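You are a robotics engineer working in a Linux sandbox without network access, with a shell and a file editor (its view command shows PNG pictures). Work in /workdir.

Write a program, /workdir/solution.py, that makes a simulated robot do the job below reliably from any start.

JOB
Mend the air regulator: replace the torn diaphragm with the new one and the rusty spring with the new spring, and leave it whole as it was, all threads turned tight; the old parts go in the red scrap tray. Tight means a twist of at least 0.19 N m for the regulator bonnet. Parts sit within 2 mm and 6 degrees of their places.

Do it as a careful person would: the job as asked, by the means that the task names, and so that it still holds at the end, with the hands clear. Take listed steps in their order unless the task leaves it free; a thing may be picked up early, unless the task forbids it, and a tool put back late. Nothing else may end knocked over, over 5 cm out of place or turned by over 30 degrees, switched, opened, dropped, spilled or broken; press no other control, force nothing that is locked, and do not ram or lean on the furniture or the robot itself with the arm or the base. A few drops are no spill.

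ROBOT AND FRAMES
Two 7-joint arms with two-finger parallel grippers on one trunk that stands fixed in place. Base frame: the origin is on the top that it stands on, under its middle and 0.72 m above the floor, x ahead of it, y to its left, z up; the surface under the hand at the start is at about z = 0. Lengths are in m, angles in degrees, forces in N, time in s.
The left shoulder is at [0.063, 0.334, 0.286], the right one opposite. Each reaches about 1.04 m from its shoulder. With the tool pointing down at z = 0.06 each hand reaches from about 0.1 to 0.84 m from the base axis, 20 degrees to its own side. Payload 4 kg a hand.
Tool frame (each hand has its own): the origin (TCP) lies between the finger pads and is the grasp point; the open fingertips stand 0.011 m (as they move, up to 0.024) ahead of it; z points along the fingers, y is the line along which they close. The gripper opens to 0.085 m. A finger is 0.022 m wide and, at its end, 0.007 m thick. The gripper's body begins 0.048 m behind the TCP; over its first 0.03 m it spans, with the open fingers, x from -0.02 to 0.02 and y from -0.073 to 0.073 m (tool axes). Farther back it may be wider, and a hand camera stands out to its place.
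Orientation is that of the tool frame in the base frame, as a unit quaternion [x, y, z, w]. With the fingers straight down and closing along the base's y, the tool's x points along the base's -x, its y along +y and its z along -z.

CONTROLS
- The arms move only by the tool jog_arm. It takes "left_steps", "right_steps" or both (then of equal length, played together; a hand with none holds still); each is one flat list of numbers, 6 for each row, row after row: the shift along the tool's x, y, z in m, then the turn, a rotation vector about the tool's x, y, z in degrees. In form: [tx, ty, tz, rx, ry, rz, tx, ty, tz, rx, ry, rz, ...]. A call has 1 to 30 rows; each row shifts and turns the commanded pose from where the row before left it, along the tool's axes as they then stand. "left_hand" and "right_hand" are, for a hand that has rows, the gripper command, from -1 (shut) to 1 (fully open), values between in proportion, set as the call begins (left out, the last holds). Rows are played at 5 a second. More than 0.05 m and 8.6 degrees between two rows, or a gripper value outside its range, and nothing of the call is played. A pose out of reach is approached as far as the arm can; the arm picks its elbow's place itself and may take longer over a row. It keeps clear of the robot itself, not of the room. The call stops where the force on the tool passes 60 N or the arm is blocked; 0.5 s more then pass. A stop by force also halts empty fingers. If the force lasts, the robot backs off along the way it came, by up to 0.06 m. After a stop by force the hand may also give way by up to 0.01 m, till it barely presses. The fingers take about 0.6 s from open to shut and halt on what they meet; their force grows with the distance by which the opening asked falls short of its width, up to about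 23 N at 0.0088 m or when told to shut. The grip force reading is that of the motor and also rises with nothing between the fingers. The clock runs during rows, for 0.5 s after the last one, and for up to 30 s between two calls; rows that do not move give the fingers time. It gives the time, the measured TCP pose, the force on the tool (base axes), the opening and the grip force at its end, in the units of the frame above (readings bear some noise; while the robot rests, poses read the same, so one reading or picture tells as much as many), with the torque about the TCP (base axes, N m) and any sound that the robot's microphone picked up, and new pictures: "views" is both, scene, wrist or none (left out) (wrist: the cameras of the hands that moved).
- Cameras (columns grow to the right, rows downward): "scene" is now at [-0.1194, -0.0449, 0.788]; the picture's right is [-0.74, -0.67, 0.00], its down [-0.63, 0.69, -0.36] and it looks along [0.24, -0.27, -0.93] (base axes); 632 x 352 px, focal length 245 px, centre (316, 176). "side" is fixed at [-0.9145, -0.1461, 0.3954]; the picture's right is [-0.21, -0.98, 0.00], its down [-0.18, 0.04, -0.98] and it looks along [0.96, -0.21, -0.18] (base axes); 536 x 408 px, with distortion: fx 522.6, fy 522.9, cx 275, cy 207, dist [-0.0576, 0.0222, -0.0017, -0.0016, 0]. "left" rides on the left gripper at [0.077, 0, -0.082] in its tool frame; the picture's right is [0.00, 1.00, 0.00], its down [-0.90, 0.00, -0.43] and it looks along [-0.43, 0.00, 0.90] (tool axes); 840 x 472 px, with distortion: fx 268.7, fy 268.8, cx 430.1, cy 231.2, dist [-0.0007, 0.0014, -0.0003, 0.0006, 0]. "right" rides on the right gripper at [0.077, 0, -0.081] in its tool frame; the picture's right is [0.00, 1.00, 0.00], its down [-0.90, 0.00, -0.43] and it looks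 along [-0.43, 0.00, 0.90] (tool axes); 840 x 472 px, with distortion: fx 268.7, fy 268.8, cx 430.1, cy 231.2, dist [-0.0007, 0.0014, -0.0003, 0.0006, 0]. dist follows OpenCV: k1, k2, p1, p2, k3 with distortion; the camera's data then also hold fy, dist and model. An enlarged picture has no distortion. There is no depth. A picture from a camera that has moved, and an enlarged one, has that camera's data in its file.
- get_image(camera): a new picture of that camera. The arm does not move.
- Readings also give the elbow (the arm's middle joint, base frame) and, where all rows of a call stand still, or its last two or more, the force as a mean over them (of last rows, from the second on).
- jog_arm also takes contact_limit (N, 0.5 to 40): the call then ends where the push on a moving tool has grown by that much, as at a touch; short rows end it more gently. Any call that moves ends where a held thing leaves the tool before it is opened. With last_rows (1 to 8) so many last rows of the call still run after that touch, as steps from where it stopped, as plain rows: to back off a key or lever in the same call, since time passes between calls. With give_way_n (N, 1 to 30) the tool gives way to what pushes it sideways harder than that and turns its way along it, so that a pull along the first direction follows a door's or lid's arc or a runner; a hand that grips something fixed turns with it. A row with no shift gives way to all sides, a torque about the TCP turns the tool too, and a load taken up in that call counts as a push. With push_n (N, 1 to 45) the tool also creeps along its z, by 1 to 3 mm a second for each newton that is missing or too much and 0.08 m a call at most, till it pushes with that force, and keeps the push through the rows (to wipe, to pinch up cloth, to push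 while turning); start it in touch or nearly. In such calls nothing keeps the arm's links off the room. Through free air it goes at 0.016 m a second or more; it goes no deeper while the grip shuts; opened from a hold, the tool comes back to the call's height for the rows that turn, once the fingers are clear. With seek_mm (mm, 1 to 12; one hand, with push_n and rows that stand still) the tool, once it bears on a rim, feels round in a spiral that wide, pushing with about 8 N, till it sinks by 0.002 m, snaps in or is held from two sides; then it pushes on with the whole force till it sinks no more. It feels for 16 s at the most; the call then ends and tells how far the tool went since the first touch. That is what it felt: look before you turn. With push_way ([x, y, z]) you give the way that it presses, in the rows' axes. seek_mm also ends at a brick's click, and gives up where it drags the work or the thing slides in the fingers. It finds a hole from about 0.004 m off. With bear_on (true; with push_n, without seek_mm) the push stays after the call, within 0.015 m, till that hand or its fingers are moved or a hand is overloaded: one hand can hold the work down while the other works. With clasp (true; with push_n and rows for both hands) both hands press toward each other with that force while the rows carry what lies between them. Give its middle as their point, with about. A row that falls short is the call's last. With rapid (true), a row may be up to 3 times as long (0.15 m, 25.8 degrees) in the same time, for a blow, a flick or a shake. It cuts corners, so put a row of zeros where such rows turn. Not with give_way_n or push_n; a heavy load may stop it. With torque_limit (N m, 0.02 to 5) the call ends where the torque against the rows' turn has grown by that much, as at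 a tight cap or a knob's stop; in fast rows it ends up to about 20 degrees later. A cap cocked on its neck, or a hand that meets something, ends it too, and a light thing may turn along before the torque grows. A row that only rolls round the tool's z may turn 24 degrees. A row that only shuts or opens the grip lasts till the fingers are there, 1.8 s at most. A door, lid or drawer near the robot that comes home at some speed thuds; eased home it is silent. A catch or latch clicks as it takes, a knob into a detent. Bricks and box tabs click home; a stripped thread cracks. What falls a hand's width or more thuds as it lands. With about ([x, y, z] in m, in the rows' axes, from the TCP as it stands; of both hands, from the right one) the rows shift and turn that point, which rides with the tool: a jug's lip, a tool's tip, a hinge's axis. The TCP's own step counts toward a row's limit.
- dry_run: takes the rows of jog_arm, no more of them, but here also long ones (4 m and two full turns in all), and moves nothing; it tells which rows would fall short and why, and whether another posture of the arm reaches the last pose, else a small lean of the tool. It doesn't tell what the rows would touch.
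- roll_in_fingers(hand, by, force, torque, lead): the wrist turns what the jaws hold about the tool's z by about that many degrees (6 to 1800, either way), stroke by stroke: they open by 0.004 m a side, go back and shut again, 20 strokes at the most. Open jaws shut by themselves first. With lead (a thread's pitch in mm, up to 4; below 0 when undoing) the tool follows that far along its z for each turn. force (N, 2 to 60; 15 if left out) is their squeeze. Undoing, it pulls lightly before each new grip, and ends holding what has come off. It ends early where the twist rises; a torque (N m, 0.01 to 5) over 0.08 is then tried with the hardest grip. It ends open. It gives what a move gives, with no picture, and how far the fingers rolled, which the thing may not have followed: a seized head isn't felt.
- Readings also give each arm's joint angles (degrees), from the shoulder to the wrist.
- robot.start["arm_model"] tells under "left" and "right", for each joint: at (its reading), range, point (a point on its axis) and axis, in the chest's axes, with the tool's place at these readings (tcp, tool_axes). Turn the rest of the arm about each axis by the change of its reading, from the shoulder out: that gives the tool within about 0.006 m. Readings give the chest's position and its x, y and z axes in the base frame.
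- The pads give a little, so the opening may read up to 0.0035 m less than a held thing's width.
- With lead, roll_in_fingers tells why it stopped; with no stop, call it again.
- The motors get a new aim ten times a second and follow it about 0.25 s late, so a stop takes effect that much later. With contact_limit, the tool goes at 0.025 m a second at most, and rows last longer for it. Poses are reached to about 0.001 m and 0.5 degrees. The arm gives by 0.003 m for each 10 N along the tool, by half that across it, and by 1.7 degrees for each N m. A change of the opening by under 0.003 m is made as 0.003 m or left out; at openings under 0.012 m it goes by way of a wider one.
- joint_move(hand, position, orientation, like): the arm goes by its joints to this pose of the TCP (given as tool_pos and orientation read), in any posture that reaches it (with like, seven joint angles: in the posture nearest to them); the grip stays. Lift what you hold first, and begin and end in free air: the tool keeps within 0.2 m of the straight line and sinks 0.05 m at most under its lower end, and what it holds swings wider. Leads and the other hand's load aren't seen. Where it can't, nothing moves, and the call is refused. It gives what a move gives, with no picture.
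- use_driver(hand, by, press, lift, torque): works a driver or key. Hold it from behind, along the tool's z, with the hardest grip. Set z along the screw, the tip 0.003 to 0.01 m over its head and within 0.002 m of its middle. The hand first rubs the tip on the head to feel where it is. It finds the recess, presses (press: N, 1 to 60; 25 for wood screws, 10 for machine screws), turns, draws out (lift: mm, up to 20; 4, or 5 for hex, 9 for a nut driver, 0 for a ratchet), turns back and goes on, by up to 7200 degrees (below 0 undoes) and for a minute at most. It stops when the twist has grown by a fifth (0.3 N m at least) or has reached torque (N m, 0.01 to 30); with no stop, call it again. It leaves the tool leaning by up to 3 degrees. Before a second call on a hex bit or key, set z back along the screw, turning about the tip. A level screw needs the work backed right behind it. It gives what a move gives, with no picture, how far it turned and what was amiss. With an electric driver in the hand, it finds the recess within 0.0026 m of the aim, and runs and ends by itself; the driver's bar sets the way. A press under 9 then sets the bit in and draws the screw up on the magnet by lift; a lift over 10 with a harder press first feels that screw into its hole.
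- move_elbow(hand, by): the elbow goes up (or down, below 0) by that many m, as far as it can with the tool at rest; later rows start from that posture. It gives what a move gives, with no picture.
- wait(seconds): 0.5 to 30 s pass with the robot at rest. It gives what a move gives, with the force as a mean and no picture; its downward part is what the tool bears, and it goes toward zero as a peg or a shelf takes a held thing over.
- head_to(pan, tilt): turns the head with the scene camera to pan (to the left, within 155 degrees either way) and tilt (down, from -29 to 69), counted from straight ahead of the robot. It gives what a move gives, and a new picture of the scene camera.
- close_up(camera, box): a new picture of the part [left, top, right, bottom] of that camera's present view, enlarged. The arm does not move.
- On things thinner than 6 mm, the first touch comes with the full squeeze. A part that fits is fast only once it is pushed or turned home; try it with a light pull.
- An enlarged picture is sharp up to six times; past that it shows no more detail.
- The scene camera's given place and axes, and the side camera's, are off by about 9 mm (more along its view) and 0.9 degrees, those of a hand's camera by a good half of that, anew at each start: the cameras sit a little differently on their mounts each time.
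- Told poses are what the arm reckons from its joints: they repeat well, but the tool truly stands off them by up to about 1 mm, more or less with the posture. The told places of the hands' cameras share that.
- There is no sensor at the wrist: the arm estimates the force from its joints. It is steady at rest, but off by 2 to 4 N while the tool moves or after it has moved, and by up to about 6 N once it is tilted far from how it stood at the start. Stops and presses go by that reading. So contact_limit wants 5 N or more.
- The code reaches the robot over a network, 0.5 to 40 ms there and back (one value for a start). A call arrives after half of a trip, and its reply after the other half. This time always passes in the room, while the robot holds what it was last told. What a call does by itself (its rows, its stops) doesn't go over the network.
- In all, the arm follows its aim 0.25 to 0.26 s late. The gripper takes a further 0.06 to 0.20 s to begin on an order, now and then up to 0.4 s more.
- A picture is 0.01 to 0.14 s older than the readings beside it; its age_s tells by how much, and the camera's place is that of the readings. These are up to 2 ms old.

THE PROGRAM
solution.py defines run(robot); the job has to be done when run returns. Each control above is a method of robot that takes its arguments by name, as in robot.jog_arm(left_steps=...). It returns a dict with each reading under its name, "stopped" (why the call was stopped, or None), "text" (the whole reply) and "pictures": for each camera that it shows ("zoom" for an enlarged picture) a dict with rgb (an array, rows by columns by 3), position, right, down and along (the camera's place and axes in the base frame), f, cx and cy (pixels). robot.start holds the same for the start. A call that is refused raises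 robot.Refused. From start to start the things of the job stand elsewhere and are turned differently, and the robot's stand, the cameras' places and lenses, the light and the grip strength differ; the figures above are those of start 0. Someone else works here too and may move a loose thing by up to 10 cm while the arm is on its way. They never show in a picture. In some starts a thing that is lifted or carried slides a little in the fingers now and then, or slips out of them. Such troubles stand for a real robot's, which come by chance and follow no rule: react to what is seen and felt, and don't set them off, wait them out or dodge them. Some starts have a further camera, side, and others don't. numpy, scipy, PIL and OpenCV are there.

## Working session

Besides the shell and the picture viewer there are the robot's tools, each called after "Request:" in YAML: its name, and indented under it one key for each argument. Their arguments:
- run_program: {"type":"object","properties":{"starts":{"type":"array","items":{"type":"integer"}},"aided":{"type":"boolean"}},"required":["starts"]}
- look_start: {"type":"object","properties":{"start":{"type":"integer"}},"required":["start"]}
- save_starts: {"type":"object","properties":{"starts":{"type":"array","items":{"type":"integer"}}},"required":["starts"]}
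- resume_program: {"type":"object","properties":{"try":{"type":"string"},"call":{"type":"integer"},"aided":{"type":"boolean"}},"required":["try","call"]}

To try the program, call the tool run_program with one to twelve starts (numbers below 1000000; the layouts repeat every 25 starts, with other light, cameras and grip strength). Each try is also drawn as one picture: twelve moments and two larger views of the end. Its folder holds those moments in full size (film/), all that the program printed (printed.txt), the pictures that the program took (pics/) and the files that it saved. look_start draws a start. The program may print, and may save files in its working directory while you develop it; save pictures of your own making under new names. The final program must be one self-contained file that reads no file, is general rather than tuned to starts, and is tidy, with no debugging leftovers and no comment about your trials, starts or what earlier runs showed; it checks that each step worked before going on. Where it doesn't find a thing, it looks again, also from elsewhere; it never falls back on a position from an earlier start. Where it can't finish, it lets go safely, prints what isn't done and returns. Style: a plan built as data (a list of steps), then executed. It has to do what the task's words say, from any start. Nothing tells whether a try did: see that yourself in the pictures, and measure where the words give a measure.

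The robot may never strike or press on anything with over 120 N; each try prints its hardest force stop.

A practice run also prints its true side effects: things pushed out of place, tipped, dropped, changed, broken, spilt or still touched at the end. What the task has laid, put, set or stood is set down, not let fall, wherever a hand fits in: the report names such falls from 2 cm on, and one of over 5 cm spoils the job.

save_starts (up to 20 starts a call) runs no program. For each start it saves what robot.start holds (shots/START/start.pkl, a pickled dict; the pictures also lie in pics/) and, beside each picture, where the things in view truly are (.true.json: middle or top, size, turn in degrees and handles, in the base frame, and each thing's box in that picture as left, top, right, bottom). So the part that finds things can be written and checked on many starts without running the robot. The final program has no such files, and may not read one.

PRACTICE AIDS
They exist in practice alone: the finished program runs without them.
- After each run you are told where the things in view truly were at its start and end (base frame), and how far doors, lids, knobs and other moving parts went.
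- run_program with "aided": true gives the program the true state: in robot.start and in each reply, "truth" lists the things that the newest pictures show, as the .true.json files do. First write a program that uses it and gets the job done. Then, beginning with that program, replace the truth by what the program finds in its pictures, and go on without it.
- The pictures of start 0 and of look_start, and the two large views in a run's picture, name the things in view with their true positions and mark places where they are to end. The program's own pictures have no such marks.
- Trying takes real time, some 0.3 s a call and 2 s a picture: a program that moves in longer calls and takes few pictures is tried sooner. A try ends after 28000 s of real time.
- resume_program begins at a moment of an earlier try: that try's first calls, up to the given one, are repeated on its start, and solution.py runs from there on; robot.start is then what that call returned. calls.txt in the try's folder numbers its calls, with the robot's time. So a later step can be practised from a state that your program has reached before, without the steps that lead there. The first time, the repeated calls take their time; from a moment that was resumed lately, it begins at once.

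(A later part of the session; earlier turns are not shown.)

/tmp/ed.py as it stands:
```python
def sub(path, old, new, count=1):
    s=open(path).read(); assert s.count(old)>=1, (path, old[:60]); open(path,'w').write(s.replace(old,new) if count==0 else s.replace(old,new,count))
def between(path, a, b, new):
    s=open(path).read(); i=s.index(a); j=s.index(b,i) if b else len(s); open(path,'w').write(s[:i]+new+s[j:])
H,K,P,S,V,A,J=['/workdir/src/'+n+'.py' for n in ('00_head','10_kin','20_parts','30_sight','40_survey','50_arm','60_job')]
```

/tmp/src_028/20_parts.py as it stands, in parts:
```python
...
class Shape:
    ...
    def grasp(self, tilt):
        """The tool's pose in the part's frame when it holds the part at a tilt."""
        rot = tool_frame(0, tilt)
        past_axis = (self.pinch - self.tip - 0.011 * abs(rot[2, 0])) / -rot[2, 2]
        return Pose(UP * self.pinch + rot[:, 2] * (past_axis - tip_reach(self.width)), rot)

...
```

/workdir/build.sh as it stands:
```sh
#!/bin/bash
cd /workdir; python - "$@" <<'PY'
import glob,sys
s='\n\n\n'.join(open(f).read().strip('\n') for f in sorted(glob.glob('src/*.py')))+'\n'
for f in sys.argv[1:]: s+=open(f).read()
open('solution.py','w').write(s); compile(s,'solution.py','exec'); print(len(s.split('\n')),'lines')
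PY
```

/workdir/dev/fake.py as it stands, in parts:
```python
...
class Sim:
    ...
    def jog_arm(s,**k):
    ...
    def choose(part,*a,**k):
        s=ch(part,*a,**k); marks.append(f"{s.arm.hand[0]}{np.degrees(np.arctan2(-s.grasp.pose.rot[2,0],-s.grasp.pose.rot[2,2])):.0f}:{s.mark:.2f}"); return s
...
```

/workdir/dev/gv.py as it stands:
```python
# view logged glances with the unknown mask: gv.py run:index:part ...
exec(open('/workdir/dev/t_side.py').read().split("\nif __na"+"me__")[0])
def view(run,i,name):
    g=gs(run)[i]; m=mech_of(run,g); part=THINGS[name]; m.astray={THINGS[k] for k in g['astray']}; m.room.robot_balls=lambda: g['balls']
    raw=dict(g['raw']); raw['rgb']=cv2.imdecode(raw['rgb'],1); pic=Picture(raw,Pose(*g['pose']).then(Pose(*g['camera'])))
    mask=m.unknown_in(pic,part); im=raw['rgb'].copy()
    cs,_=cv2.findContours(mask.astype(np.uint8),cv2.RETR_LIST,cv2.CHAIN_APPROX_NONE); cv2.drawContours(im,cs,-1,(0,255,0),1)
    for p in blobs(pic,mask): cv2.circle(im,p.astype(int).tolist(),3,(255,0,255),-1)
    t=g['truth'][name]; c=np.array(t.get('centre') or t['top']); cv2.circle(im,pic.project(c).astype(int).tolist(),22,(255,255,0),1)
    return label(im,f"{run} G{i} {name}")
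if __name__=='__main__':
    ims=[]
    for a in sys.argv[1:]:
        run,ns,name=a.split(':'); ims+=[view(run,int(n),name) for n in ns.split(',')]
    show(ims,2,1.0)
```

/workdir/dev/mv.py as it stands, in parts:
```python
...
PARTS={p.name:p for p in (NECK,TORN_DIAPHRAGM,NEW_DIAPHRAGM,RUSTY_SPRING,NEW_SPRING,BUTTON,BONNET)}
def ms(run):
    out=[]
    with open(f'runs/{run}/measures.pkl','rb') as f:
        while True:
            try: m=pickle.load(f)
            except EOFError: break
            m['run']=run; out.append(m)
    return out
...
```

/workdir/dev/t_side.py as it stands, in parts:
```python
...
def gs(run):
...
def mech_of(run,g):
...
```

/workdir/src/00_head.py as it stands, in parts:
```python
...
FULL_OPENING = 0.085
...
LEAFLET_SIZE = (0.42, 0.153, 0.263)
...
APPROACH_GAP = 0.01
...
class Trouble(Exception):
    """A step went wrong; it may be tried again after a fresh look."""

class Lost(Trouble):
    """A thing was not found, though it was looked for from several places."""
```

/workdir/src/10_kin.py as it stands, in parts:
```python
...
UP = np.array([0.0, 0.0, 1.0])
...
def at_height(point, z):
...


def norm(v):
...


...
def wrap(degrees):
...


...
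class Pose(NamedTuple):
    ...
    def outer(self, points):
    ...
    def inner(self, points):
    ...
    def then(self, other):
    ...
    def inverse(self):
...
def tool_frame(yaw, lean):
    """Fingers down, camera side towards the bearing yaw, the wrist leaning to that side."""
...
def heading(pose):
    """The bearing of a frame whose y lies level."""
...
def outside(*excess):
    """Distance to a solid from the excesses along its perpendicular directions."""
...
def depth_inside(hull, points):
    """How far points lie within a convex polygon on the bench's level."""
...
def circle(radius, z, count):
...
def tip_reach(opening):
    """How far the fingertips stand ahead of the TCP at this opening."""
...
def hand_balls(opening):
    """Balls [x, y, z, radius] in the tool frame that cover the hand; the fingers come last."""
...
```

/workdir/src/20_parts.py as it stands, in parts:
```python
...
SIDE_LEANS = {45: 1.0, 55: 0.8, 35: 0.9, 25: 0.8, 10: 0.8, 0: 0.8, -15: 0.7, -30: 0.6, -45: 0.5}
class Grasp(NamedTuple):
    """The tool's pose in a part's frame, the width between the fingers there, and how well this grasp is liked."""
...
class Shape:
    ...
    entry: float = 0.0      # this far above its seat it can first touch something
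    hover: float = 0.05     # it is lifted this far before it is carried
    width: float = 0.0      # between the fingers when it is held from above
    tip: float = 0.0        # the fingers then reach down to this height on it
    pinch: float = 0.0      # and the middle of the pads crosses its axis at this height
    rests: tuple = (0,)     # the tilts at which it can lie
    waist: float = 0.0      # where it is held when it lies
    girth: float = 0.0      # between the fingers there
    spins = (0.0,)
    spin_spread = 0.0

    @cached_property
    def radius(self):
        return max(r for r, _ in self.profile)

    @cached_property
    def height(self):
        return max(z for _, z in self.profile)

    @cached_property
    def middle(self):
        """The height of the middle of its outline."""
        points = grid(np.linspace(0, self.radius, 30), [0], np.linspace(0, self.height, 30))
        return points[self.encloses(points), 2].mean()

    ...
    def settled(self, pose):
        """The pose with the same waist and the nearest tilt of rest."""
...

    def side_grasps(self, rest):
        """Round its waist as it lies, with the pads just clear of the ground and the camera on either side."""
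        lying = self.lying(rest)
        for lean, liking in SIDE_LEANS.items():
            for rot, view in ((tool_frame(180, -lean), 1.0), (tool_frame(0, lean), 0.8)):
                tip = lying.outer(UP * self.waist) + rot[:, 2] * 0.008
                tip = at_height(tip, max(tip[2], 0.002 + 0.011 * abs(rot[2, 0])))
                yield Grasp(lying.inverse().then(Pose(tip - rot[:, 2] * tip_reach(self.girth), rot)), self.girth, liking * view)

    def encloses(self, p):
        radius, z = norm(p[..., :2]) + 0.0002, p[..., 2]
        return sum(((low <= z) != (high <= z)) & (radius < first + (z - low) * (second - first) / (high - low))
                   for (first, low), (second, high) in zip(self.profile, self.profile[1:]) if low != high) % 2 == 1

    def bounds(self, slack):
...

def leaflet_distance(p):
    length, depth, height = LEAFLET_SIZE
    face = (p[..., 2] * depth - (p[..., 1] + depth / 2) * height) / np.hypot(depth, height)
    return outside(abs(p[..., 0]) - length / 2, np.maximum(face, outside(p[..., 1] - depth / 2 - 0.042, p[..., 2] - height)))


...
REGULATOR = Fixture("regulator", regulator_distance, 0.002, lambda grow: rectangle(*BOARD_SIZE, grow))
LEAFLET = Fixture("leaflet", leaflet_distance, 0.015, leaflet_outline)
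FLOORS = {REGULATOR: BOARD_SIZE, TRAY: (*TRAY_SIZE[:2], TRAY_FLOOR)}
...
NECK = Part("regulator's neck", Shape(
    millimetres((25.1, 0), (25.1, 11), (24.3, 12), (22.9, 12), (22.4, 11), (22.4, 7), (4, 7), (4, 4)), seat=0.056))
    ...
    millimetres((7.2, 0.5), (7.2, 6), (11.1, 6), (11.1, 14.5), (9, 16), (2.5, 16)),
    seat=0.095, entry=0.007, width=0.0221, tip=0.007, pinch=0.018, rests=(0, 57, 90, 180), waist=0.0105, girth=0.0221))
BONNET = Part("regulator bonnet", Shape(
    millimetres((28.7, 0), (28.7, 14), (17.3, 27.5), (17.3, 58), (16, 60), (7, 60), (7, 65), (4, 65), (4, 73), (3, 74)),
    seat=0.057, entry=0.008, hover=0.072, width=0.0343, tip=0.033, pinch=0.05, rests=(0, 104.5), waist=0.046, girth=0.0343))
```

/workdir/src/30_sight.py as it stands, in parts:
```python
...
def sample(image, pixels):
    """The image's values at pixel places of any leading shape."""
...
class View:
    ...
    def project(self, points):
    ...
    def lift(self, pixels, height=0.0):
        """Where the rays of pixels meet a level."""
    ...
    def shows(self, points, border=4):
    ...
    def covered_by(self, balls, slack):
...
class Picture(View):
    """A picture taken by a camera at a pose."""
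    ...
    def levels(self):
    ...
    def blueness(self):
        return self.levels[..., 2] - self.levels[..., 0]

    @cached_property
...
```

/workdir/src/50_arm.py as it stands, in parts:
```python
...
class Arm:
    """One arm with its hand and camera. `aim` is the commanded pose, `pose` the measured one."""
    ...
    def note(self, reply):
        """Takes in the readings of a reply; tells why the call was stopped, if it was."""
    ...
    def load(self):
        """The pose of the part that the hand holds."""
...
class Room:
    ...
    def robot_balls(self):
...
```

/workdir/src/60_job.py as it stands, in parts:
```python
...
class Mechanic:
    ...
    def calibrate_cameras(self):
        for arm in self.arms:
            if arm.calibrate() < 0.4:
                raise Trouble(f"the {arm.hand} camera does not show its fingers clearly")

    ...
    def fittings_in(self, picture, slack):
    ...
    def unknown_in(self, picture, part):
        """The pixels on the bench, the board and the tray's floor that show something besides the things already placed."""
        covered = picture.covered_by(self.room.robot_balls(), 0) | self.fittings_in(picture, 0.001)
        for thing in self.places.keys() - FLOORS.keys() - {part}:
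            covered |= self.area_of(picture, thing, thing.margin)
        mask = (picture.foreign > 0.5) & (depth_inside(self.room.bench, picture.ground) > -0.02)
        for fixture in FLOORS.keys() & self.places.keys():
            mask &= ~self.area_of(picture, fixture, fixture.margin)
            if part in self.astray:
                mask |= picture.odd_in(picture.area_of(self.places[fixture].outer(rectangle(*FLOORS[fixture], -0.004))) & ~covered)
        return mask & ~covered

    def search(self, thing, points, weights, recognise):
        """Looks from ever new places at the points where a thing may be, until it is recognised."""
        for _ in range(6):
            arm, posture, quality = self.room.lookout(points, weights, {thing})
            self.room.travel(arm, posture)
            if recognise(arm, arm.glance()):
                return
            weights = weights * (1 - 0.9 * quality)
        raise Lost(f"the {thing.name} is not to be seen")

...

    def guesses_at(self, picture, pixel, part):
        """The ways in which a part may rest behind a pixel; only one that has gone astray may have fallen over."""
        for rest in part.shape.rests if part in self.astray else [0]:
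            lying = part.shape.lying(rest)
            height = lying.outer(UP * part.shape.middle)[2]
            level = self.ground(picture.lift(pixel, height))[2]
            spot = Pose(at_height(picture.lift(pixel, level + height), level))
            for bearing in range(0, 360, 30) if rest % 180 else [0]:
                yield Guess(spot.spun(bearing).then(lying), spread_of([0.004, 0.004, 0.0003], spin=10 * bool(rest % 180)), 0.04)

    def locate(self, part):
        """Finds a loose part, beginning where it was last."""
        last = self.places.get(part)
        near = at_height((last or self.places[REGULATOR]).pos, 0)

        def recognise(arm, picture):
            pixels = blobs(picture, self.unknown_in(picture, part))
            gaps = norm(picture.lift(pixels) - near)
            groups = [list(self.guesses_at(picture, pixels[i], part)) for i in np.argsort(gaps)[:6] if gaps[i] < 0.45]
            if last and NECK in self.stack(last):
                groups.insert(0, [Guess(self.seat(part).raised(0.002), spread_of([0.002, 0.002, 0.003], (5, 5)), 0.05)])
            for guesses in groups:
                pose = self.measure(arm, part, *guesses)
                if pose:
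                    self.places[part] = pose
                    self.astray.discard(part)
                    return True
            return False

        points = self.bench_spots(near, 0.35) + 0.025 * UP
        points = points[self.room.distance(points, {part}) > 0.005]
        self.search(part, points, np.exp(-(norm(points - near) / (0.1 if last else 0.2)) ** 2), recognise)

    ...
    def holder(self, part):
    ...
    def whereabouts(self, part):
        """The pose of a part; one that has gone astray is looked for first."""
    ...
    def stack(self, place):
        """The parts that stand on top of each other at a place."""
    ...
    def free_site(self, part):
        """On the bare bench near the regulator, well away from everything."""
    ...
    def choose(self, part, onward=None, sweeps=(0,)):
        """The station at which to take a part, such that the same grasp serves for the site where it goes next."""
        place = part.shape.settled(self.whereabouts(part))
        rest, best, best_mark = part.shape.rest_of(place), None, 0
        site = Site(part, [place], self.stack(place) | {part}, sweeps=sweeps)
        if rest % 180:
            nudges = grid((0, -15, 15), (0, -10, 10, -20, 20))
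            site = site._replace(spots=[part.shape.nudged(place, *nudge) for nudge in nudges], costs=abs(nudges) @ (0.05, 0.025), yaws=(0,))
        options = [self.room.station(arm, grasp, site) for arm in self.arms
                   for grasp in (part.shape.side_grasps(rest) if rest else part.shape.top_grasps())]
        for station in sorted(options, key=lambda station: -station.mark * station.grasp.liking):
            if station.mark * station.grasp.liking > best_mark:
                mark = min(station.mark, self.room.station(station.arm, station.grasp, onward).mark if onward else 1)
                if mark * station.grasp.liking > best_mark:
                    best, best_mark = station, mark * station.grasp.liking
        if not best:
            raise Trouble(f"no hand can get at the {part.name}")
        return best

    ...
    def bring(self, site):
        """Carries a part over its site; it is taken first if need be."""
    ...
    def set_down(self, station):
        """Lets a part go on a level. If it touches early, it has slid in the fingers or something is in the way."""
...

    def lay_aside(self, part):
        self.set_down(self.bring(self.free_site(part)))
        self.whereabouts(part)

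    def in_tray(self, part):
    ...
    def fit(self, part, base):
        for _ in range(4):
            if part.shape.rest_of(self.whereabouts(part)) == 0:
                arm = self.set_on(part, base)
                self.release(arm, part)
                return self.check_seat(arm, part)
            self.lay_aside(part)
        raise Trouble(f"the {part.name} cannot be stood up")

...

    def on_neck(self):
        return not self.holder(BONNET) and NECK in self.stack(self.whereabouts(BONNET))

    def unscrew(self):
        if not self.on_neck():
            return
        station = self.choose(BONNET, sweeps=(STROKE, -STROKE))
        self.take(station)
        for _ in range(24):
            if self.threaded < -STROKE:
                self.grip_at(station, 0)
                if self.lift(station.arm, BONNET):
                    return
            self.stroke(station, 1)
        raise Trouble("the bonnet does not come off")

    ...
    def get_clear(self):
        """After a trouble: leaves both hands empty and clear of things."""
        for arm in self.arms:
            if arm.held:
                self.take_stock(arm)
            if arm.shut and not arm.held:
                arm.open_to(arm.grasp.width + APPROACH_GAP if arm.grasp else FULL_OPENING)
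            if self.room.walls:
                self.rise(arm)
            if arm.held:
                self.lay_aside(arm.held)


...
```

```bash
cd /workdir && sed -n '/^class Chain/,$p' src/10_kin.py; sed -n '/^def tip_reach/,/^def hand_balls/p' src/10_kin.py | head -60
```

```text
class Chain:
    """Kinematics of one arm; any number of postures go at once."""

    def __init__(self, start, hand):
        model = start["arm_model"][hand]
        chest = Pose(np.array(start["chest position"]), np.array(start["chest axes"]).T)
        self.rest = np.array(model["at"], float)
        self.limits = np.array(model["range"], float)
        self.points = chest.outer(np.array(model["point"]))
        self.axes = unit(apply(chest.rot, np.array(model["axis"])))
        self.tool = Pose(chest.outer(np.array(model["tcp"])),
                         Rotation.from_matrix(chest.rot @ np.array(model["tool_axes"]).T).as_matrix())
        self.shoulder = at_height(self.points[0], self.points[1, 2])
        self.sense = np.sign(self.axes[0, 2])
        shoulder, elbow, wrist = self.points[[1, 3, 5]]
        self.bones = norm(elbow - shoulder), norm(wrist - elbow), norm(self.tool.pos - wrist)
        foot = at_height(self.shoulder, 0.025)
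        hinges = [balls_along(self.points[i] - self.axes[i] * half, self.points[i] + self.axes[i] * half, 2, radius)
                  for i, half, radius in ((1, 0.016, 0.052), (3, 0.022, 0.052), (5, 0.018, 0.042))]
        links = {0: [balls_along(foot, foot + UP * 0.21, 7, 0.049), balls_along(foot - vec(0.028, 0), foot + vec(-0.028, 0, 0.035), 2, 0.047)],
                 1: [hinges[0]],
                 2: [balls_along(shoulder, elbow, 10, 0.052)[1:-1], hinges[1]],
                 4: [balls_along(elbow, wrist, 8, 0.048)[1:-1], hinges[2]],
                 6: [balls_along(wrist, self.tool.pos, 9, 0.04)[1:5]]}
        self.body = np.vstack([balls for link in links.values() for balls in link])
        self.link = np.concatenate([np.full(len(balls), i) for i, link in links.items() for balls in link])

    def _links(self, q):
        rot, shift = [np.broadcast_to(np.eye(3), q.shape[:-1] + (3, 3))], [np.zeros(q.shape[:-1] + (3,))]
        turns = turn(np.radians(q - self.rest)[..., None] * self.axes)
        for i, point in enumerate(self.points):
            shift.append(shift[-1] + apply(rot[-1], point - turns[..., i, :, :] @ point))
            rot.append(rot[-1] @ turns[..., i, :, :])
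        return np.stack(shift, -2), np.stack(rot, -3)

    def pose(self, q):
        shifts, rots = self._links(q)
        return Pose(shifts[..., 7, :], rots[..., 7, :, :]).then(self.tool)

    def step(self, q, goal, free=np.ones(7)):
        """The postures after the least change of the free joints towards tool poses, and the errors before."""
        shifts, rots = self._links(q)
        here = Pose(shifts[:, 7], rots[:, 7]).then(self.tool)
        axes = apply(rots[:, :7], self.axes)
        levers = here.pos[:, None] - apply(rots[:, :7], self.points) - shifts[:, :7]
        jac = np.concatenate([np.cross(axes, levers), axes], -1) * free[:, None]
        error = np.hstack([goal.pos - here.pos, Rotation.from_matrix(goal.rot @ here.rot.swapaxes(1, 2)).as_rotvec()])
        pull = np.linalg.solve(jac.swapaxes(1, 2) @ jac + 1e-5 * np.eye(6), error[..., None])
        return q + np.clip(np.degrees(jac @ pull)[..., 0], -30, 30), norm(error)

    def posture(self, goal):
        """Elbow-up joint angles for tool poses, and which of the poses are truly reached."""
        upper, fore, hand = self.bones
        to_wrist = goal.pos - goal.rot[:, :, 2] * hand - self.shoulder
        bearing = np.degrees(np.arctan2(to_wrist[:, 1], to_wrist[:, 0]))
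        span = np.clip(norm(to_wrist), 0.2, upper + fore - 0.002)
        elbow = np.degrees(np.arccos((span ** 2 - upper ** 2 - fore ** 2) / (2 * upper * fore)))
        shoulder = np.degrees(np.arctan2(norm(to_wrist[:, :2]), to_wrist[:, 2])
                              - np.arccos((span ** 2 + upper ** 2 - fore ** 2) / (2 * span * upper)))
        bend = (about_z(bearing) @ about_y(shoulder + elbow)).swapaxes(1, 2) @ goal.rot @ about_z(180)
        roll = np.degrees(np.arctan2(bend[:, 1, 2], bend[:, 0, 2]))
        pitch = np.degrees(np.arccos(np.clip(bend[:, 2, 2], -1, 1)))
        twist = np.degrees(np.arctan2(bend[:, 2, 1], -bend[:, 2, 0]))
        flip = abs(roll) > 90
        q = np.column_stack([self.sense * bearing, shoulder, 0 * bearing, elbow, -self.sense * (roll + 180 * flip),
                             np.where(flip, -pitch, pitch), -self.sense * (twist + 180 * flip)])
        for _ in range(4):
            q, error = self.step(q, goal, np.array([1.0, 1, 0, 1, 1, 1, 1]))
        return wrap(q), error < 1e-3

    def spare_angle(self, q):
        """Degrees left before a joint nears its limit or the elbow straightens."""
        spare = np.minimum(q - self.limits[:, 0], self.limits[:, 1] - q) - [10, 5, 10, 2, 10, 5, 12]
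        return np.minimum(spare.min(-1), q[..., 3] - 14)

    def balls(self, q, in_tool):
        """The arm's balls from its foot outward, followed by those given in the tool frame."""
        shifts, rots = self._links(q)
        link = np.r_[self.link, np.full(len(in_tool), 7)]
        at_rest = np.vstack([self.body[:, :3], self.tool.outer(in_tool[:, :3])])
        centres = apply(rots[..., link, :, :], at_rest) + shifts[..., link, :]
        radii = np.broadcast_to(np.r_[self.body[:, 3], in_tool[:, 3]][:, None], centres.shape[:-1] + (1,))
        return np.concatenate([centres, radii], -1)


def tip_reach(opening):
    """How far the fingertips stand ahead of the TCP at this opening."""
    return np.sqrt(0.057 ** 2 - (opening / 2 - 0.0058) ** 2) - 0.0329


def finger_distance(p, opening):
    back, out = tip_reach(opening) - p[..., 2], abs(p[..., 1]) - opening / 2
    return outside(abs(p[..., 0]) - 0.012, -out - 0.0005, out - np.interp(back, (0.004, 0.03), (0.008, 0.03)), -back - 0.0005)


def hand_balls(opening):
```

```bash
cd /workdir && cat > /tmp/t_blue.py <<'EOF'
exec(open('/workdir/dev/t_side.py').read().split("\nif __na"+"me__")[0])
for run in sorted(os.path.basename(d) for d in glob.glob('runs/03[12]_start*')):
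  for i,g in enumerate(gs(run)):
    if 'new diaphragm' not in g['truth'] or g['bench'] is None: continue
    raw=dict(g['raw']); raw['rgb']=cv2.imdecode(raw['rgb'],1); pic=Picture(raw,Pose(*g['pose']).then(Pose(*g['camera'])))
    t=g['truth']['new diaphragm']; c=np.array(t.get('centre') or t['top'])
    if c[2]>0.012 or c[2]<0 or not pic.shows(c,40): continue
    usual=np.percentile(pic.blueness[norm(pic.ground)<0.6],80)
    ring=sample(pic.blueness,pic.project(at_height(c,0.018 if t['tilt']>170 else 0.003)+circle(0.018,0,24)))-usual
    bench=(pic.foreign<0.2)&(depth_inside(ConvexHull(g['bench']),pic.ground)>0)&(norm(pic.ground-c)>0.05)&~pic.covered_by(g['balls'],0.012)
    b=pic.blueness[bench]-usual
    if i%2==0 or t['tilt']>10: print(run,i,t['tilt'],f"usual {usual:.2f} ring {np.percentile(ring,[25,50,75]).round(2)} bench {np.percentile(b,[90,99,99.9]).round(2)}")
EOF
python /tmp/t_blue.py | head -50
```

```text
031_start29 0 0 usual 0.37 ring [-0.25 -0.16  0.45] bench [0.06 0.12 0.16]
031_start29 2 0 usual 0.39 ring [0.41 0.43 0.48] bench [0.17 0.23 0.26]
031_start29 4 0 usual 0.33 ring [0.41 0.5  0.52] bench [0.07 0.15 0.19]
031_start30 2 0 usual 0.32 ring [0.45 0.48 0.5 ] bench [0.05 0.11 0.14]
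031_start31 2 0 usual 0.37 ring [0.31 0.4  0.45] bench [0.05 0.09 0.11]
031_start31 4 0 usual 0.35 ring [0.47 0.5  0.52] bench [0.03 0.08 0.11]
031_start32 0 0 usual 0.27 ring [0.43 0.44 0.45] bench [0.08 0.18 0.26]
031_start32 2 0 usual 0.27 ring [-0.46 -0.45  0.46] bench [0.06 0.13 0.22]
031_start32 4 0 usual 0.37 ring [0.46 0.49 0.63] bench [0.07 0.12 0.21]
031_start34 0 0 usual 0.28 ring [0.54 0.56 0.58] bench [0.2  0.26 0.3 ]
031_start34 2 0 usual 0.28 ring [0.55 0.58 0.59] bench [0.19 0.26 0.32]
031_start36 0 0 usual 0.46 ring [0.28 0.29 0.35] bench [0.11 0.17 0.25]
031_start36 2 0 usual 0.48 ring [0.31 0.33 0.34] bench [0.11 0.16 0.21]
031_start36 4 0 usual 0.48 ring [0.41 0.43 0.45] bench [0.04 0.16 0.24]
031_start38 4 0 usual 0.50 ring [0.42 0.46 0.51] bench [0.04 0.07 0.09]
031_start40 0 0 usual 0.43 ring [0.51 0.56 0.59] bench [0.06 0.1  0.12]
031_start40 2 0 usual 0.56 ring [0.44 0.47 0.49] bench [0.03 0.07 0.08]
031_start40 4 0 usual 0.56 ring [0.42 0.52 0.54] bench [0.03 0.08 0.14]
031_start41 0 0 usual 0.50 ring [0.38 0.4  0.44] bench [0.03 0.07 0.11]
031_start41 2 0 usual 0.40 ring [0.35 0.49 0.55] bench [0.12 0.17 0.2 ]
031_start41 4 0 usual 0.53 ring [0.67 0.73 0.76] bench [0.05 0.08 0.11]
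031_start41 6 0 usual 0.48 ring [-0.82 -0.77 -0.6 ] bench [0.14 0.25 0.3 ]
031_start42 0 0 usual 0.35 ring [0.41 0.44 0.45] bench [0.07 0.11 0.15]
031_start42 2 0 usual 0.35 ring [0.39 0.42 0.44] bench [0.07 0.11 0.15]
031_start42 6 0 usual 0.25 ring [0.37 0.44 0.47] bench [0.19 0.26 0.3 ]
032_start11 0 0 usual 0.41 ring [0.41 0.43 0.45] bench [0.13 0.19 0.23]
032_start11 2 0 usual 0.41 ring [0.38 0.41 0.43] bench [0.12 0.18 0.24]
032_start11 4 0 usual 0.37 ring [0.47 0.54 0.58] bench [0.13 0.17 0.23]
032_start11 6 0 usual 0.32 ring [0.31 0.33 0.35] bench [0.07 0.14 0.23]
032_start11 8 0 usual 0.34 ring [0.42 0.44 0.5 ] bench [0.05 0.09 0.27]
032_start16 0 0 usual 0.43 ring [0.31 0.38 0.43] bench [0.07 0.17 0.26]
032_start16 2 0 usual 0.38 ring [0.67 0.72 0.75] bench [0.06 0.12 0.22]
032_start16 9 180 usual 0.38 ring [0.77 0.81 0.84] bench [0.12 0.23 0.41]
032_start16 10 180 usual 0.37 ring [0.6  0.64 0.65] bench [0.08 0.24 0.43]
032_start16 11 180 usual 0.35 ring [0.59 0.62 0.63] bench [0.05 0.09 0.12]
032_start16 12 180 usual 0.30 ring [0.67 0.69 0.72] bench [0.06 0.11 0.2 ]
032_start22 0 0 usual 0.29 ring [0.51 0.55 0.64] bench [0.06 0.12 0.16]
032_start22 2 0 usual 0.39 ring [0.72 0.76 0.82] bench [0.1  0.19 0.24]
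032_start22 4 0 usual 0.38 ring [0.73 0.78 0.84] bench [0.09 0.23 0.26]
032_start22 6 0 usual 0.35 ring [0.47 0.5  0.54] bench [0.07 0.22 0.26]
032_start24 2 0 usual 0.32 ring [0.37 0.46 0.49] bench [0.04 0.07 0.09]
032_start3 0 0 usual 0.36 ring [0.45 0.46 0.48] bench [0.07 0.15 0.21]
032_start3 2 0 usual 0.34 ring [0.52 0.56 0.6 ] bench [0.04 0.08 0.1 ]
032_start3 4 0 usual 0.36 ring [-0.45 -0.41  0.33] bench [0.03 0.05 0.09]
032_start3 6 0 usual 0.33 ring [0.35 0.44 0.48] bench [0.04 0.06 0.08]
032_start3 8 0 usual 0.28 ring [0.08 0.4  0.44] bench [0.09 0.12 0.16]
032_start5 0 0 usual 0.30 ring [0.1  0.38 0.44] bench [0.13 0.21 0.23]
032_start5 2 0 usual 0.34 ring [0.42 0.46 0.49] bench [0.05 0.12 0.15]
032_start5 4 0 usual 0.36 ring [0.39 0.43 0.49] bench [0.09 0.2  0.26]
```

```bash
cd /workdir && cat > /tmp/t_leaf.py <<'EOF'
exec(open('/workdir/dev/t_side.py').read().split("\nif __na"+"me__")[0])
for run in sorted(os.path.basename(d) for d in glob.glob('runs/03[012]_start*')):
    try: G=gs(run)
    except: continue
    g=G[-1]; t=[v for k,v in g['truth'].items() if 'leaf' in k]
    if not t or 'leaflet' not in g['places']: print(run,'none',bool(t)); continue
    t=t[0]; p=Pose(*g['places']['leaflet']); c=np.array(t.get('centre') or t['top'])
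    print(run,(p.inner(c)*1000).round(0),round(wrap(heading(p)-t['yaw']),1))
print(t)
EOF
python /tmp/t_leaf.py
```

```text
031_start29 [  2.  31. 133.] -0.5
031_start30 [ -1.  24. 133.] -1.8
031_start31 [ -4.  25. 133.] -0.5
031_start32 [ -2.  16. 133.] -0.6
031_start34 [ -7.  21. 133.] -0.4
031_start36 [  8.  18. 133.] -0.8
031_start38 [ -1.  21. 133.] 0.1
031_start40 [  3.  18. 133.] -1.5
031_start41 [  6.  19. 133.] -0.2
031_start42 [ -0.  15. 133.] -2.8
032_start11 [ 12.  12. 133.] -1.5
032_start16 [  3.  22. 133.] -0.7
032_start22 [ -1.  22. 133.] 0.9
032_start24 [ -4.  27. 133.] -0.8
032_start3 [  5.  25. 133.] -2.0
032_start5 [  5.  21. 133.] -0.9
{'name': 'regulator leaflet', 'centre': [0.381, -0.103, 0.133], 'size': [0.42, 0.193, 0.265], 'yaw': -53.0, 'tilt': 0, 'foot_top_z': [0.0, 0.265], 't': 225.2}
```

```bash
cd /workdir && cp -r src /tmp/src_032 && cat > /tmp/e1.py <<'EOF'
exec(open('/tmp/ed.py').read())
sub(H,'''


class Lost(Trouble):
    """A thing was not found, though it was looked for from several places."""''','')
sub(J,'raise Lost(','raise Trouble(')
sub(S,'''    @cached_property
    def foreign(self):
        """From 0 to 1, how unlike the blue bench each pixel is."""
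        usual = np.percentile(self.blueness[norm(self.ground) < 0.6], 80)
        return np.clip((usual - self.blueness - 0.17) / 0.15, 0, 1)
''','''    @cached_property
    def foreign(self):
        """From 0 to 1, how surely each pixel is less blue than the bench."""
        return np.clip((-self.blueness - 0.17) / 0.15, 0, 1)
''')
sub(S,'''        return self.levels[..., 2] - self.levels[..., 0]
''','''        """How much bluer than the bench each pixel is."""
        blue = self.levels[..., 2] - self.levels[..., 0]
        return blue - np.percentile(blue[norm(self.ground) < 0.6], 80)
''')
sub(J,'picture.covered_by(self.room.robot_balls(), 0) | self.fittings_in(picture, 0.001)','picture.covered_by(self.room.robot_balls(), 0.01) | self.fittings_in(picture, 0.001)')
sub(J,'mask = (picture.foreign > 0.5) & (depth','mask = ((picture.foreign > 0.5) | (picture.blueness > 0.32)) & (depth')
sub(P,'outside(p[..., 1] - depth / 2 - 0.042, p[..., 2] - height)))','outside(p[..., 1] - depth / 2 - 0.042, p[..., 2] - height))) - p[..., 2] / 20')
sub(P,'leaflet_distance, 0.015','leaflet_distance, 0.008')
sub(P,'''def leaflet_distance(p):
''','''def leaflet_distance(p):
    """It leans on a prop, and is given more room towards its top."""
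''')
sub(J,'''        if not best:
            raise''','''        if not best:
            self.astray.add(part)
            raise''')
between(J,'    def guesses_at','        for rest in','''    def guesses_at(self, picture, pixel, part, doubt):
        """The ways in which a part may rest behind a pixel; only one that has gone astray may have fallen over."""
''')
sub(J,'spin=10 * bool(rest % 180)), 0.04)','spin=10 * bool(rest % 180)), doubt)')
sub(J,'''        """Finds a loose part, beginning where it was last."""
        last = self.places.get(part)
''','''        """Finds a loose part, beginning where it was last. A faint likeness counts only after several looks."""
        last, doubts = self.places.get(part), [0.12, 0.08, 0.08] * (part in self.astray)
''')
sub(J,'''            gaps = norm(picture.lift(pixels) - near)
            groups = [list(self.guesses_at(picture, pixels[i], part)) for''','''            gaps, doubt = norm(picture.lift(pixels) - near), doubts.pop(0) if doubts else 0.04
            groups = [list(self.guesses_at(picture, pixels[i], part, doubt)) for''')
sub(J,'''    def lay_aside(self, part):
        self.set_down(self.bring(self.free_site(part)))
        self.whereabouts(part)
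''','''    def put_on_bench(self, part):
        self.set_down(self.bring(self.free_site(part)))

    def in_regulator(self, part):
        return not self.holder(part) and NECK in self.stack(self.whereabouts(part))

    def lay_aside(self, part):
        if self.holder(part) or self.in_regulator(part):
            self.put_on_bench(part)
        self.whereabouts(part)
''')
sub(J,'''            self.lay_aside(part)
        raise''','''            self.put_on_bench(part)
        raise''')
sub(J,'self.lay_aside(arm.held)','self.put_on_bench(arm.held)')
sub(J,'''    def on_neck(self):
        return not self.holder(BONNET) and NECK in self.stack(self.whereabouts(BONNET))

''','')
s=open(J).read().replace('self.on_neck()','self.in_regulator(BONNET)'); open(J,'w').write(s)
EOF
python /tmp/e1.py; grep -n "blueness" src/*.py; python dev/gv.py "032_start24:-2,-1:spring button" "032_start16:-4,-3:new diaphragm" "032_start3:-1:spring button" "032_start11:-1:regulator bonnet"; python dev/t_side.py 032_start3 44 | cut -c1-130 | awk '$5>0' | head
```

```text
src/30_sight.py:71:    def blueness(self):
src/30_sight.py:105:        return np.clip((-self.blueness - 0.17) / 0.15, 0, 1)
src/60_job.py:57:        mask = ((picture.foreign > 0.5) | (picture.blueness > 0.32)) & (depth_inside(self.room.bench, picture.ground) > -0.02)
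[0.3539 0.2042 0.0111] 94.48360897787246 90
```

View /tmp/m.png

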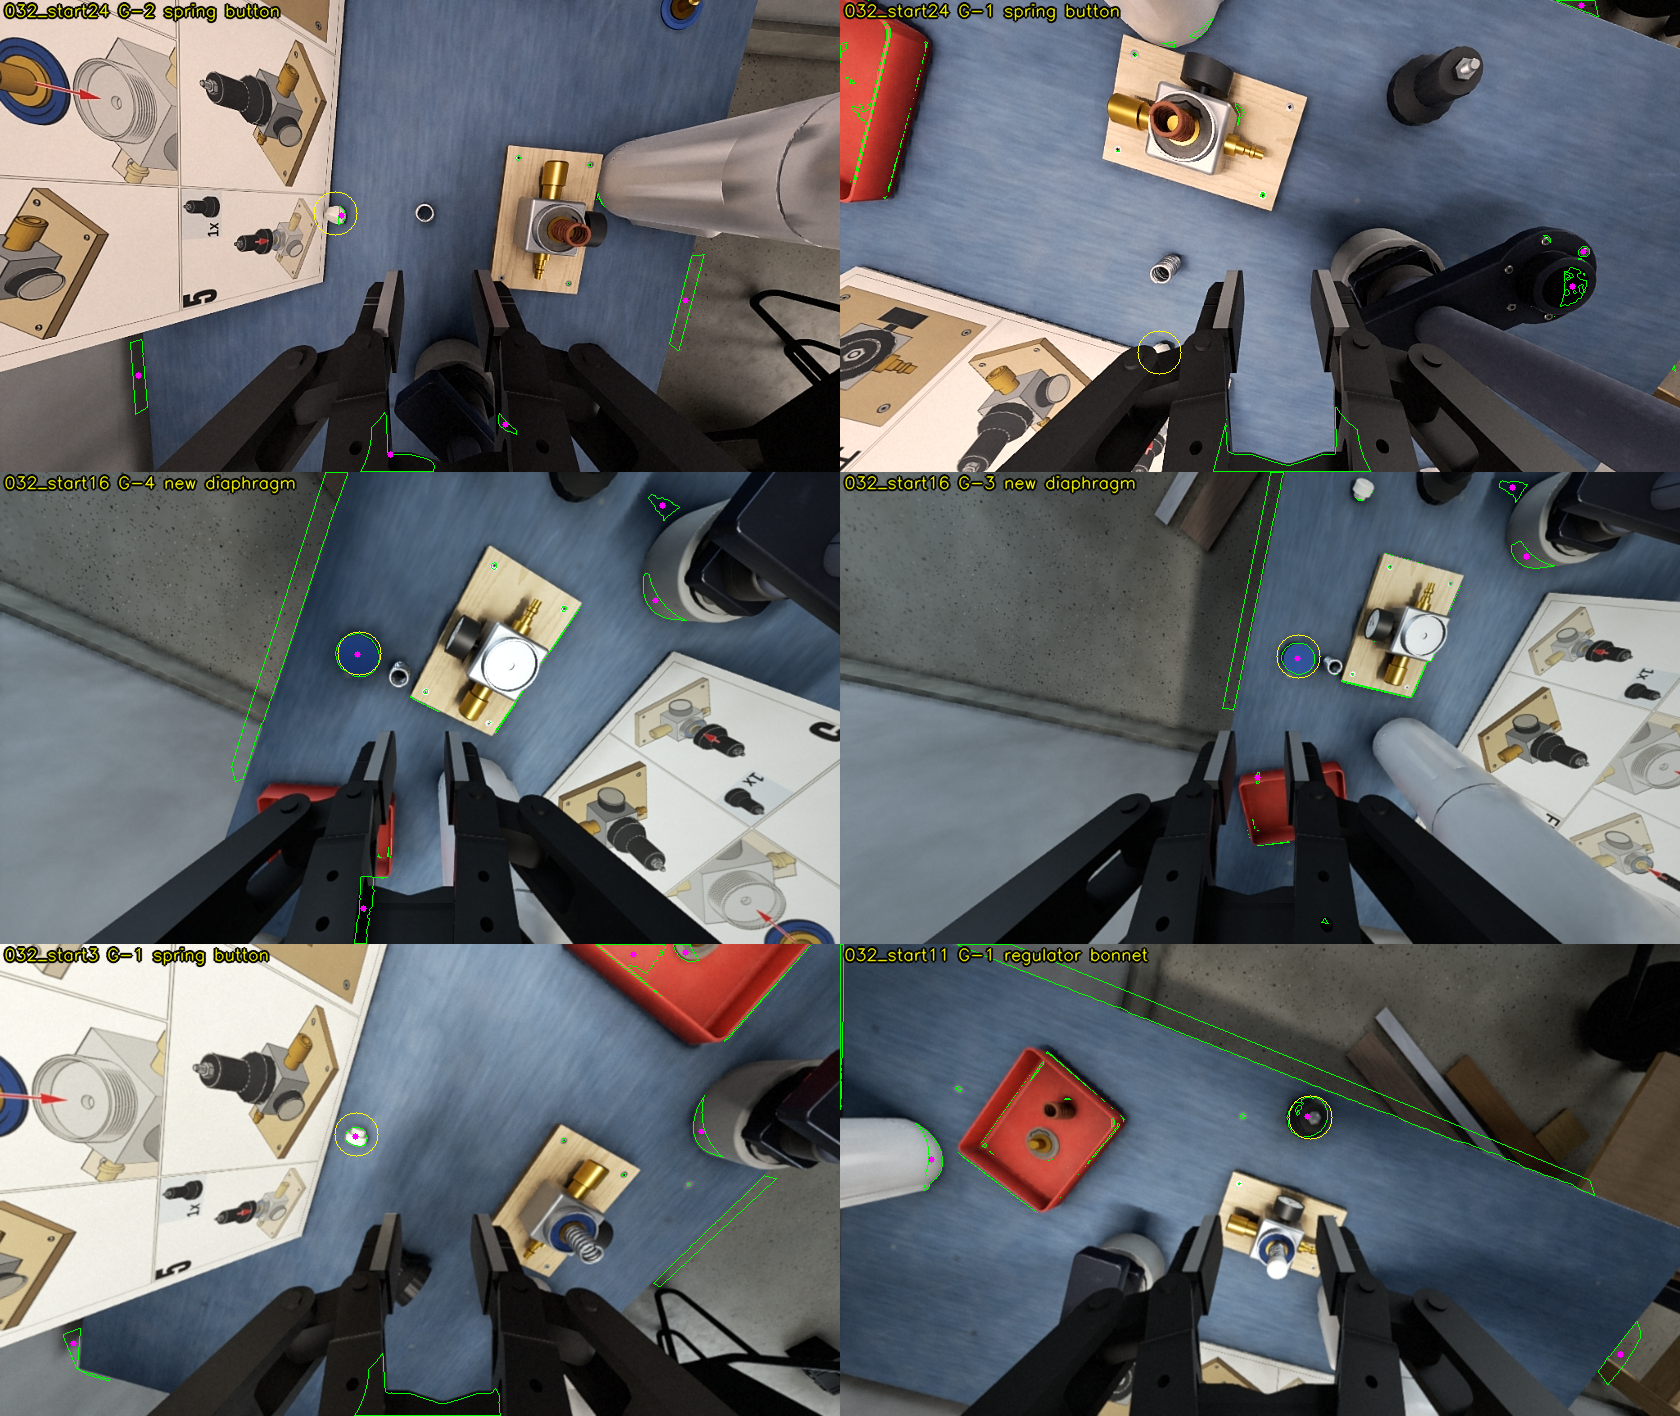

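```bash
cd /workdir && cat > /tmp/t_ch.py <<'EOF'
exec(open('/workdir/dev/t_side.py').read().split("\nif __na"+"me__")[0])
run=sys.argv[1]; m=mech_of(run,gs(run)[-1]); M=ms(run)[int(sys.argv[2])]; part=PARTS[M['part']]; m.places[part]=Pose(*M['found'])
s=m.choose(part,m.free_site(part)); R=s.spot.then(s.grasp.pose).rot
print(s.arm.hand,s.mark,np.degrees(np.arctan2(-R[2,0],-R[2,2])))
EOF
python /tmp/t_ch.py 032_start3 44 2>&1 | tail -1; cat >> dev/dropper.py <<'EOF'
EOF
cat > dev/dropper1.py <<'EOF'


# ======================= development only: lets one part fall on its way, to practise the recovery
DROP = dict(rng=None, armed=False)
_swing, _attempt = Arm.swing, attempt
def attempt(mechanic, words, step, *arguments):
    if DROP['rng'] is None:
        DROP['rng'] = np.random.default_rng(int(abs(mechanic.robot.start['pictures']['scene']['rgb'].sum())) + DROP_SEED)
        DROP['words'] = DROP['rng'].choice(DROP_STEPS)
    DROP['armed'] = words == DROP['words']
    return _attempt(mechanic, words, step, *arguments)
def _drop_swing(self, q, goal=None):
    rng = DROP['rng']
    if self.held and DROP['armed'] and (goal is not None or rng.random() < 0.5):
        DROP['armed'] = False; part = self.held
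        _swing(self, self.q + (q - self.q) * rng.uniform(0.25, 1.0))
        j = lambda rows, **k: self.robot.jog_arm(**{f"{self.hand}_steps": np.ravel(rows).tolist()}, **{f"{self.hand}_{a}": b for a, b in k.items()})
        row = np.array([0, 0, 0, rng.uniform(-4, 4), rng.choice([-1, 1]) * rng.uniform(2, 5), 0])
        j([row] * 4); print(f"  DROP {part.name} from {self.load().pos}")
        j([[0] * 6] * 3, hand=2 * (self.width + 0.02) / FULL_OPENING - 1)
        self.note(j([-row] * 4 + [[0] * 6], hand=-1))
    return _swing(self, q, goal)
Arm.swing = _drop_swing
DROP_SEED = 0
DROP_STEPS = ["lay the bonnet aside", "lay the spring button aside", "lay the spring button aside", "fit the new diaphragm", "fit the new spring", "fit the new spring"]
EOF
./build.sh dev/logger.py dev/dropper1.py && python dev/fake.py 0 7 | tail -3
```

```text
Trouble: no hand can get at the spring button
1724 lines
  left -0.0040
  left -0.0040
7 r-0:0.94 r-0:0.96 l30:0.86 r30:0.91 r-0:0.96 r-0:0.99 r-0:0.98 r-0:0.97 r-0:1.00 sim 434s swings 30 cpu 7
```

```bash
cd /workdir && cat >> /tmp/t_ch.py <<'EOF'
EOF
cat > /tmp/t_ch2.py <<'EOF'
exec(open('/workdir/dev/t_side.py').read().split("\nif __na"+"me__")[0])
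run=sys.argv[1]; m=mech_of(run,gs(run)[-1]); M=ms(run)[int(sys.argv[2])]; part=PARTS[M['part']]; p=m.places[part]=Pose(*M['found'])
L=m.places[LEAFLET]; print(L.inner(p.pos)+[0,LEAFLET_SIZE[1]/2,0], heading(L), p.rot[:,2], depth_inside(m.room.walls,p.pos), depth_inside(m.room.bench,p.pos))
place=part.shape.settled(p)
for g in list(part.shape.side_grasps(90))[8:12]:
    T=place.then(g.pose); b=hand_balls(g.width+APPROACH_GAP); c=T.outer(b[:,:3]); d=leaflet_distance(L.inner(c))-b[:,3]-0.008; w=depth_inside(m.room.walls,c)-b[:,3]
    print(d.argmin(),d.min().round(4),d[-12:].min().round(4),w.min().round(3))
EOF
python /tmp/t_ch2.py 032_start3 44
```

```text
[-0.0417 -0.0238  0.0111] -86.99609146487805 [-0.0782  0.9969  0.    ] 0.2629248925671036 0.2629248925671036
10 -0.016 -0.0093 0.194
14 -0.016 -0.0093 0.194
10 -0.0162 -0.0094 0.192
14 -0.0162 -0.0094 0.192
```

```bash
cd /workdir && cat > /tmp/e2.py <<'EOF'
exec(open('/tmp/ed.py').read())
between(P,'    def side_grasps','    def encloses','''    def side_grasps(self, rest):
        """As it lies, with the pads just clear of the ground: round its waist or, if it is stubby, by its ends."""
        lying = self.lying(rest)
        ways = [(180, -1, self.waist, self.girth, 1.0), (0, 1, self.waist, self.girth, 0.8)]
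        if self.stubby and rest % 180:
            ways += [(yaw, 1, self.height / 2, self.height, 0.1) for yaw in (90, 270)]
        for yaw, sense, along, width, share in ways:
            for lean, liking in SIDE_LEANS.items():
                rot = tool_frame(yaw, sense * lean)
                tip = lying.outer(UP * along) + rot[:, 2] * 0.008
                tip = at_height(tip, max(tip[2], 0.002 + 0.011 * abs(rot[2, 0])))
                yield Grasp(lying.inverse().then(Pose(tip - rot[:, 2] * tip_reach(width), rot)), width, liking * share)

''')
sub(P,'''    spins = (0.0,)
''','''    stubby: bool = False    # it is short and stiff enough to be held by its ends
    spins = (0.0,)
''')
sub(P,'waist=0.0105, girth=0.0221))','waist=0.0105, girth=0.0221, stubby=True))')
EOF
python /tmp/e2.py; python /tmp/t_ch.py 032_start3 44 2>&1 | tail -1; grep -n "^  M.*button" runs/031_start38/printed.txt | tail -2 | cut -c1-150
```

```text
right 0.3176861415815361 -19.999999999999996
123:  M15 spring button HELD sup=0.54 ok {0: 0.54, 1: 0.49} pos=[ 0.0956 -0.2088  0.1453] tilt=0.3 moved=[-0.  -0.1  0.1] err=[-0.4  0.2  0.3] truth=[
137:  M16 spring button sup=0.31 ok {0: 0.18, 57: 0.31, 90: 0.22, 180: 0.18} pos=[0.0957 0.1228 0.006 ] tilt=57.0 moved=[-1.6 -0.2  0. ] err=[-1.   0.
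```

```bash
cd /workdir && python /tmp/t_ch.py 031_start38 16 2>&1 | tail -1; ./build.sh dev/logger.py dev/dropper1.py
```

```text
right 0.35155245516135963 -15.000000000000005
1729 lines
```

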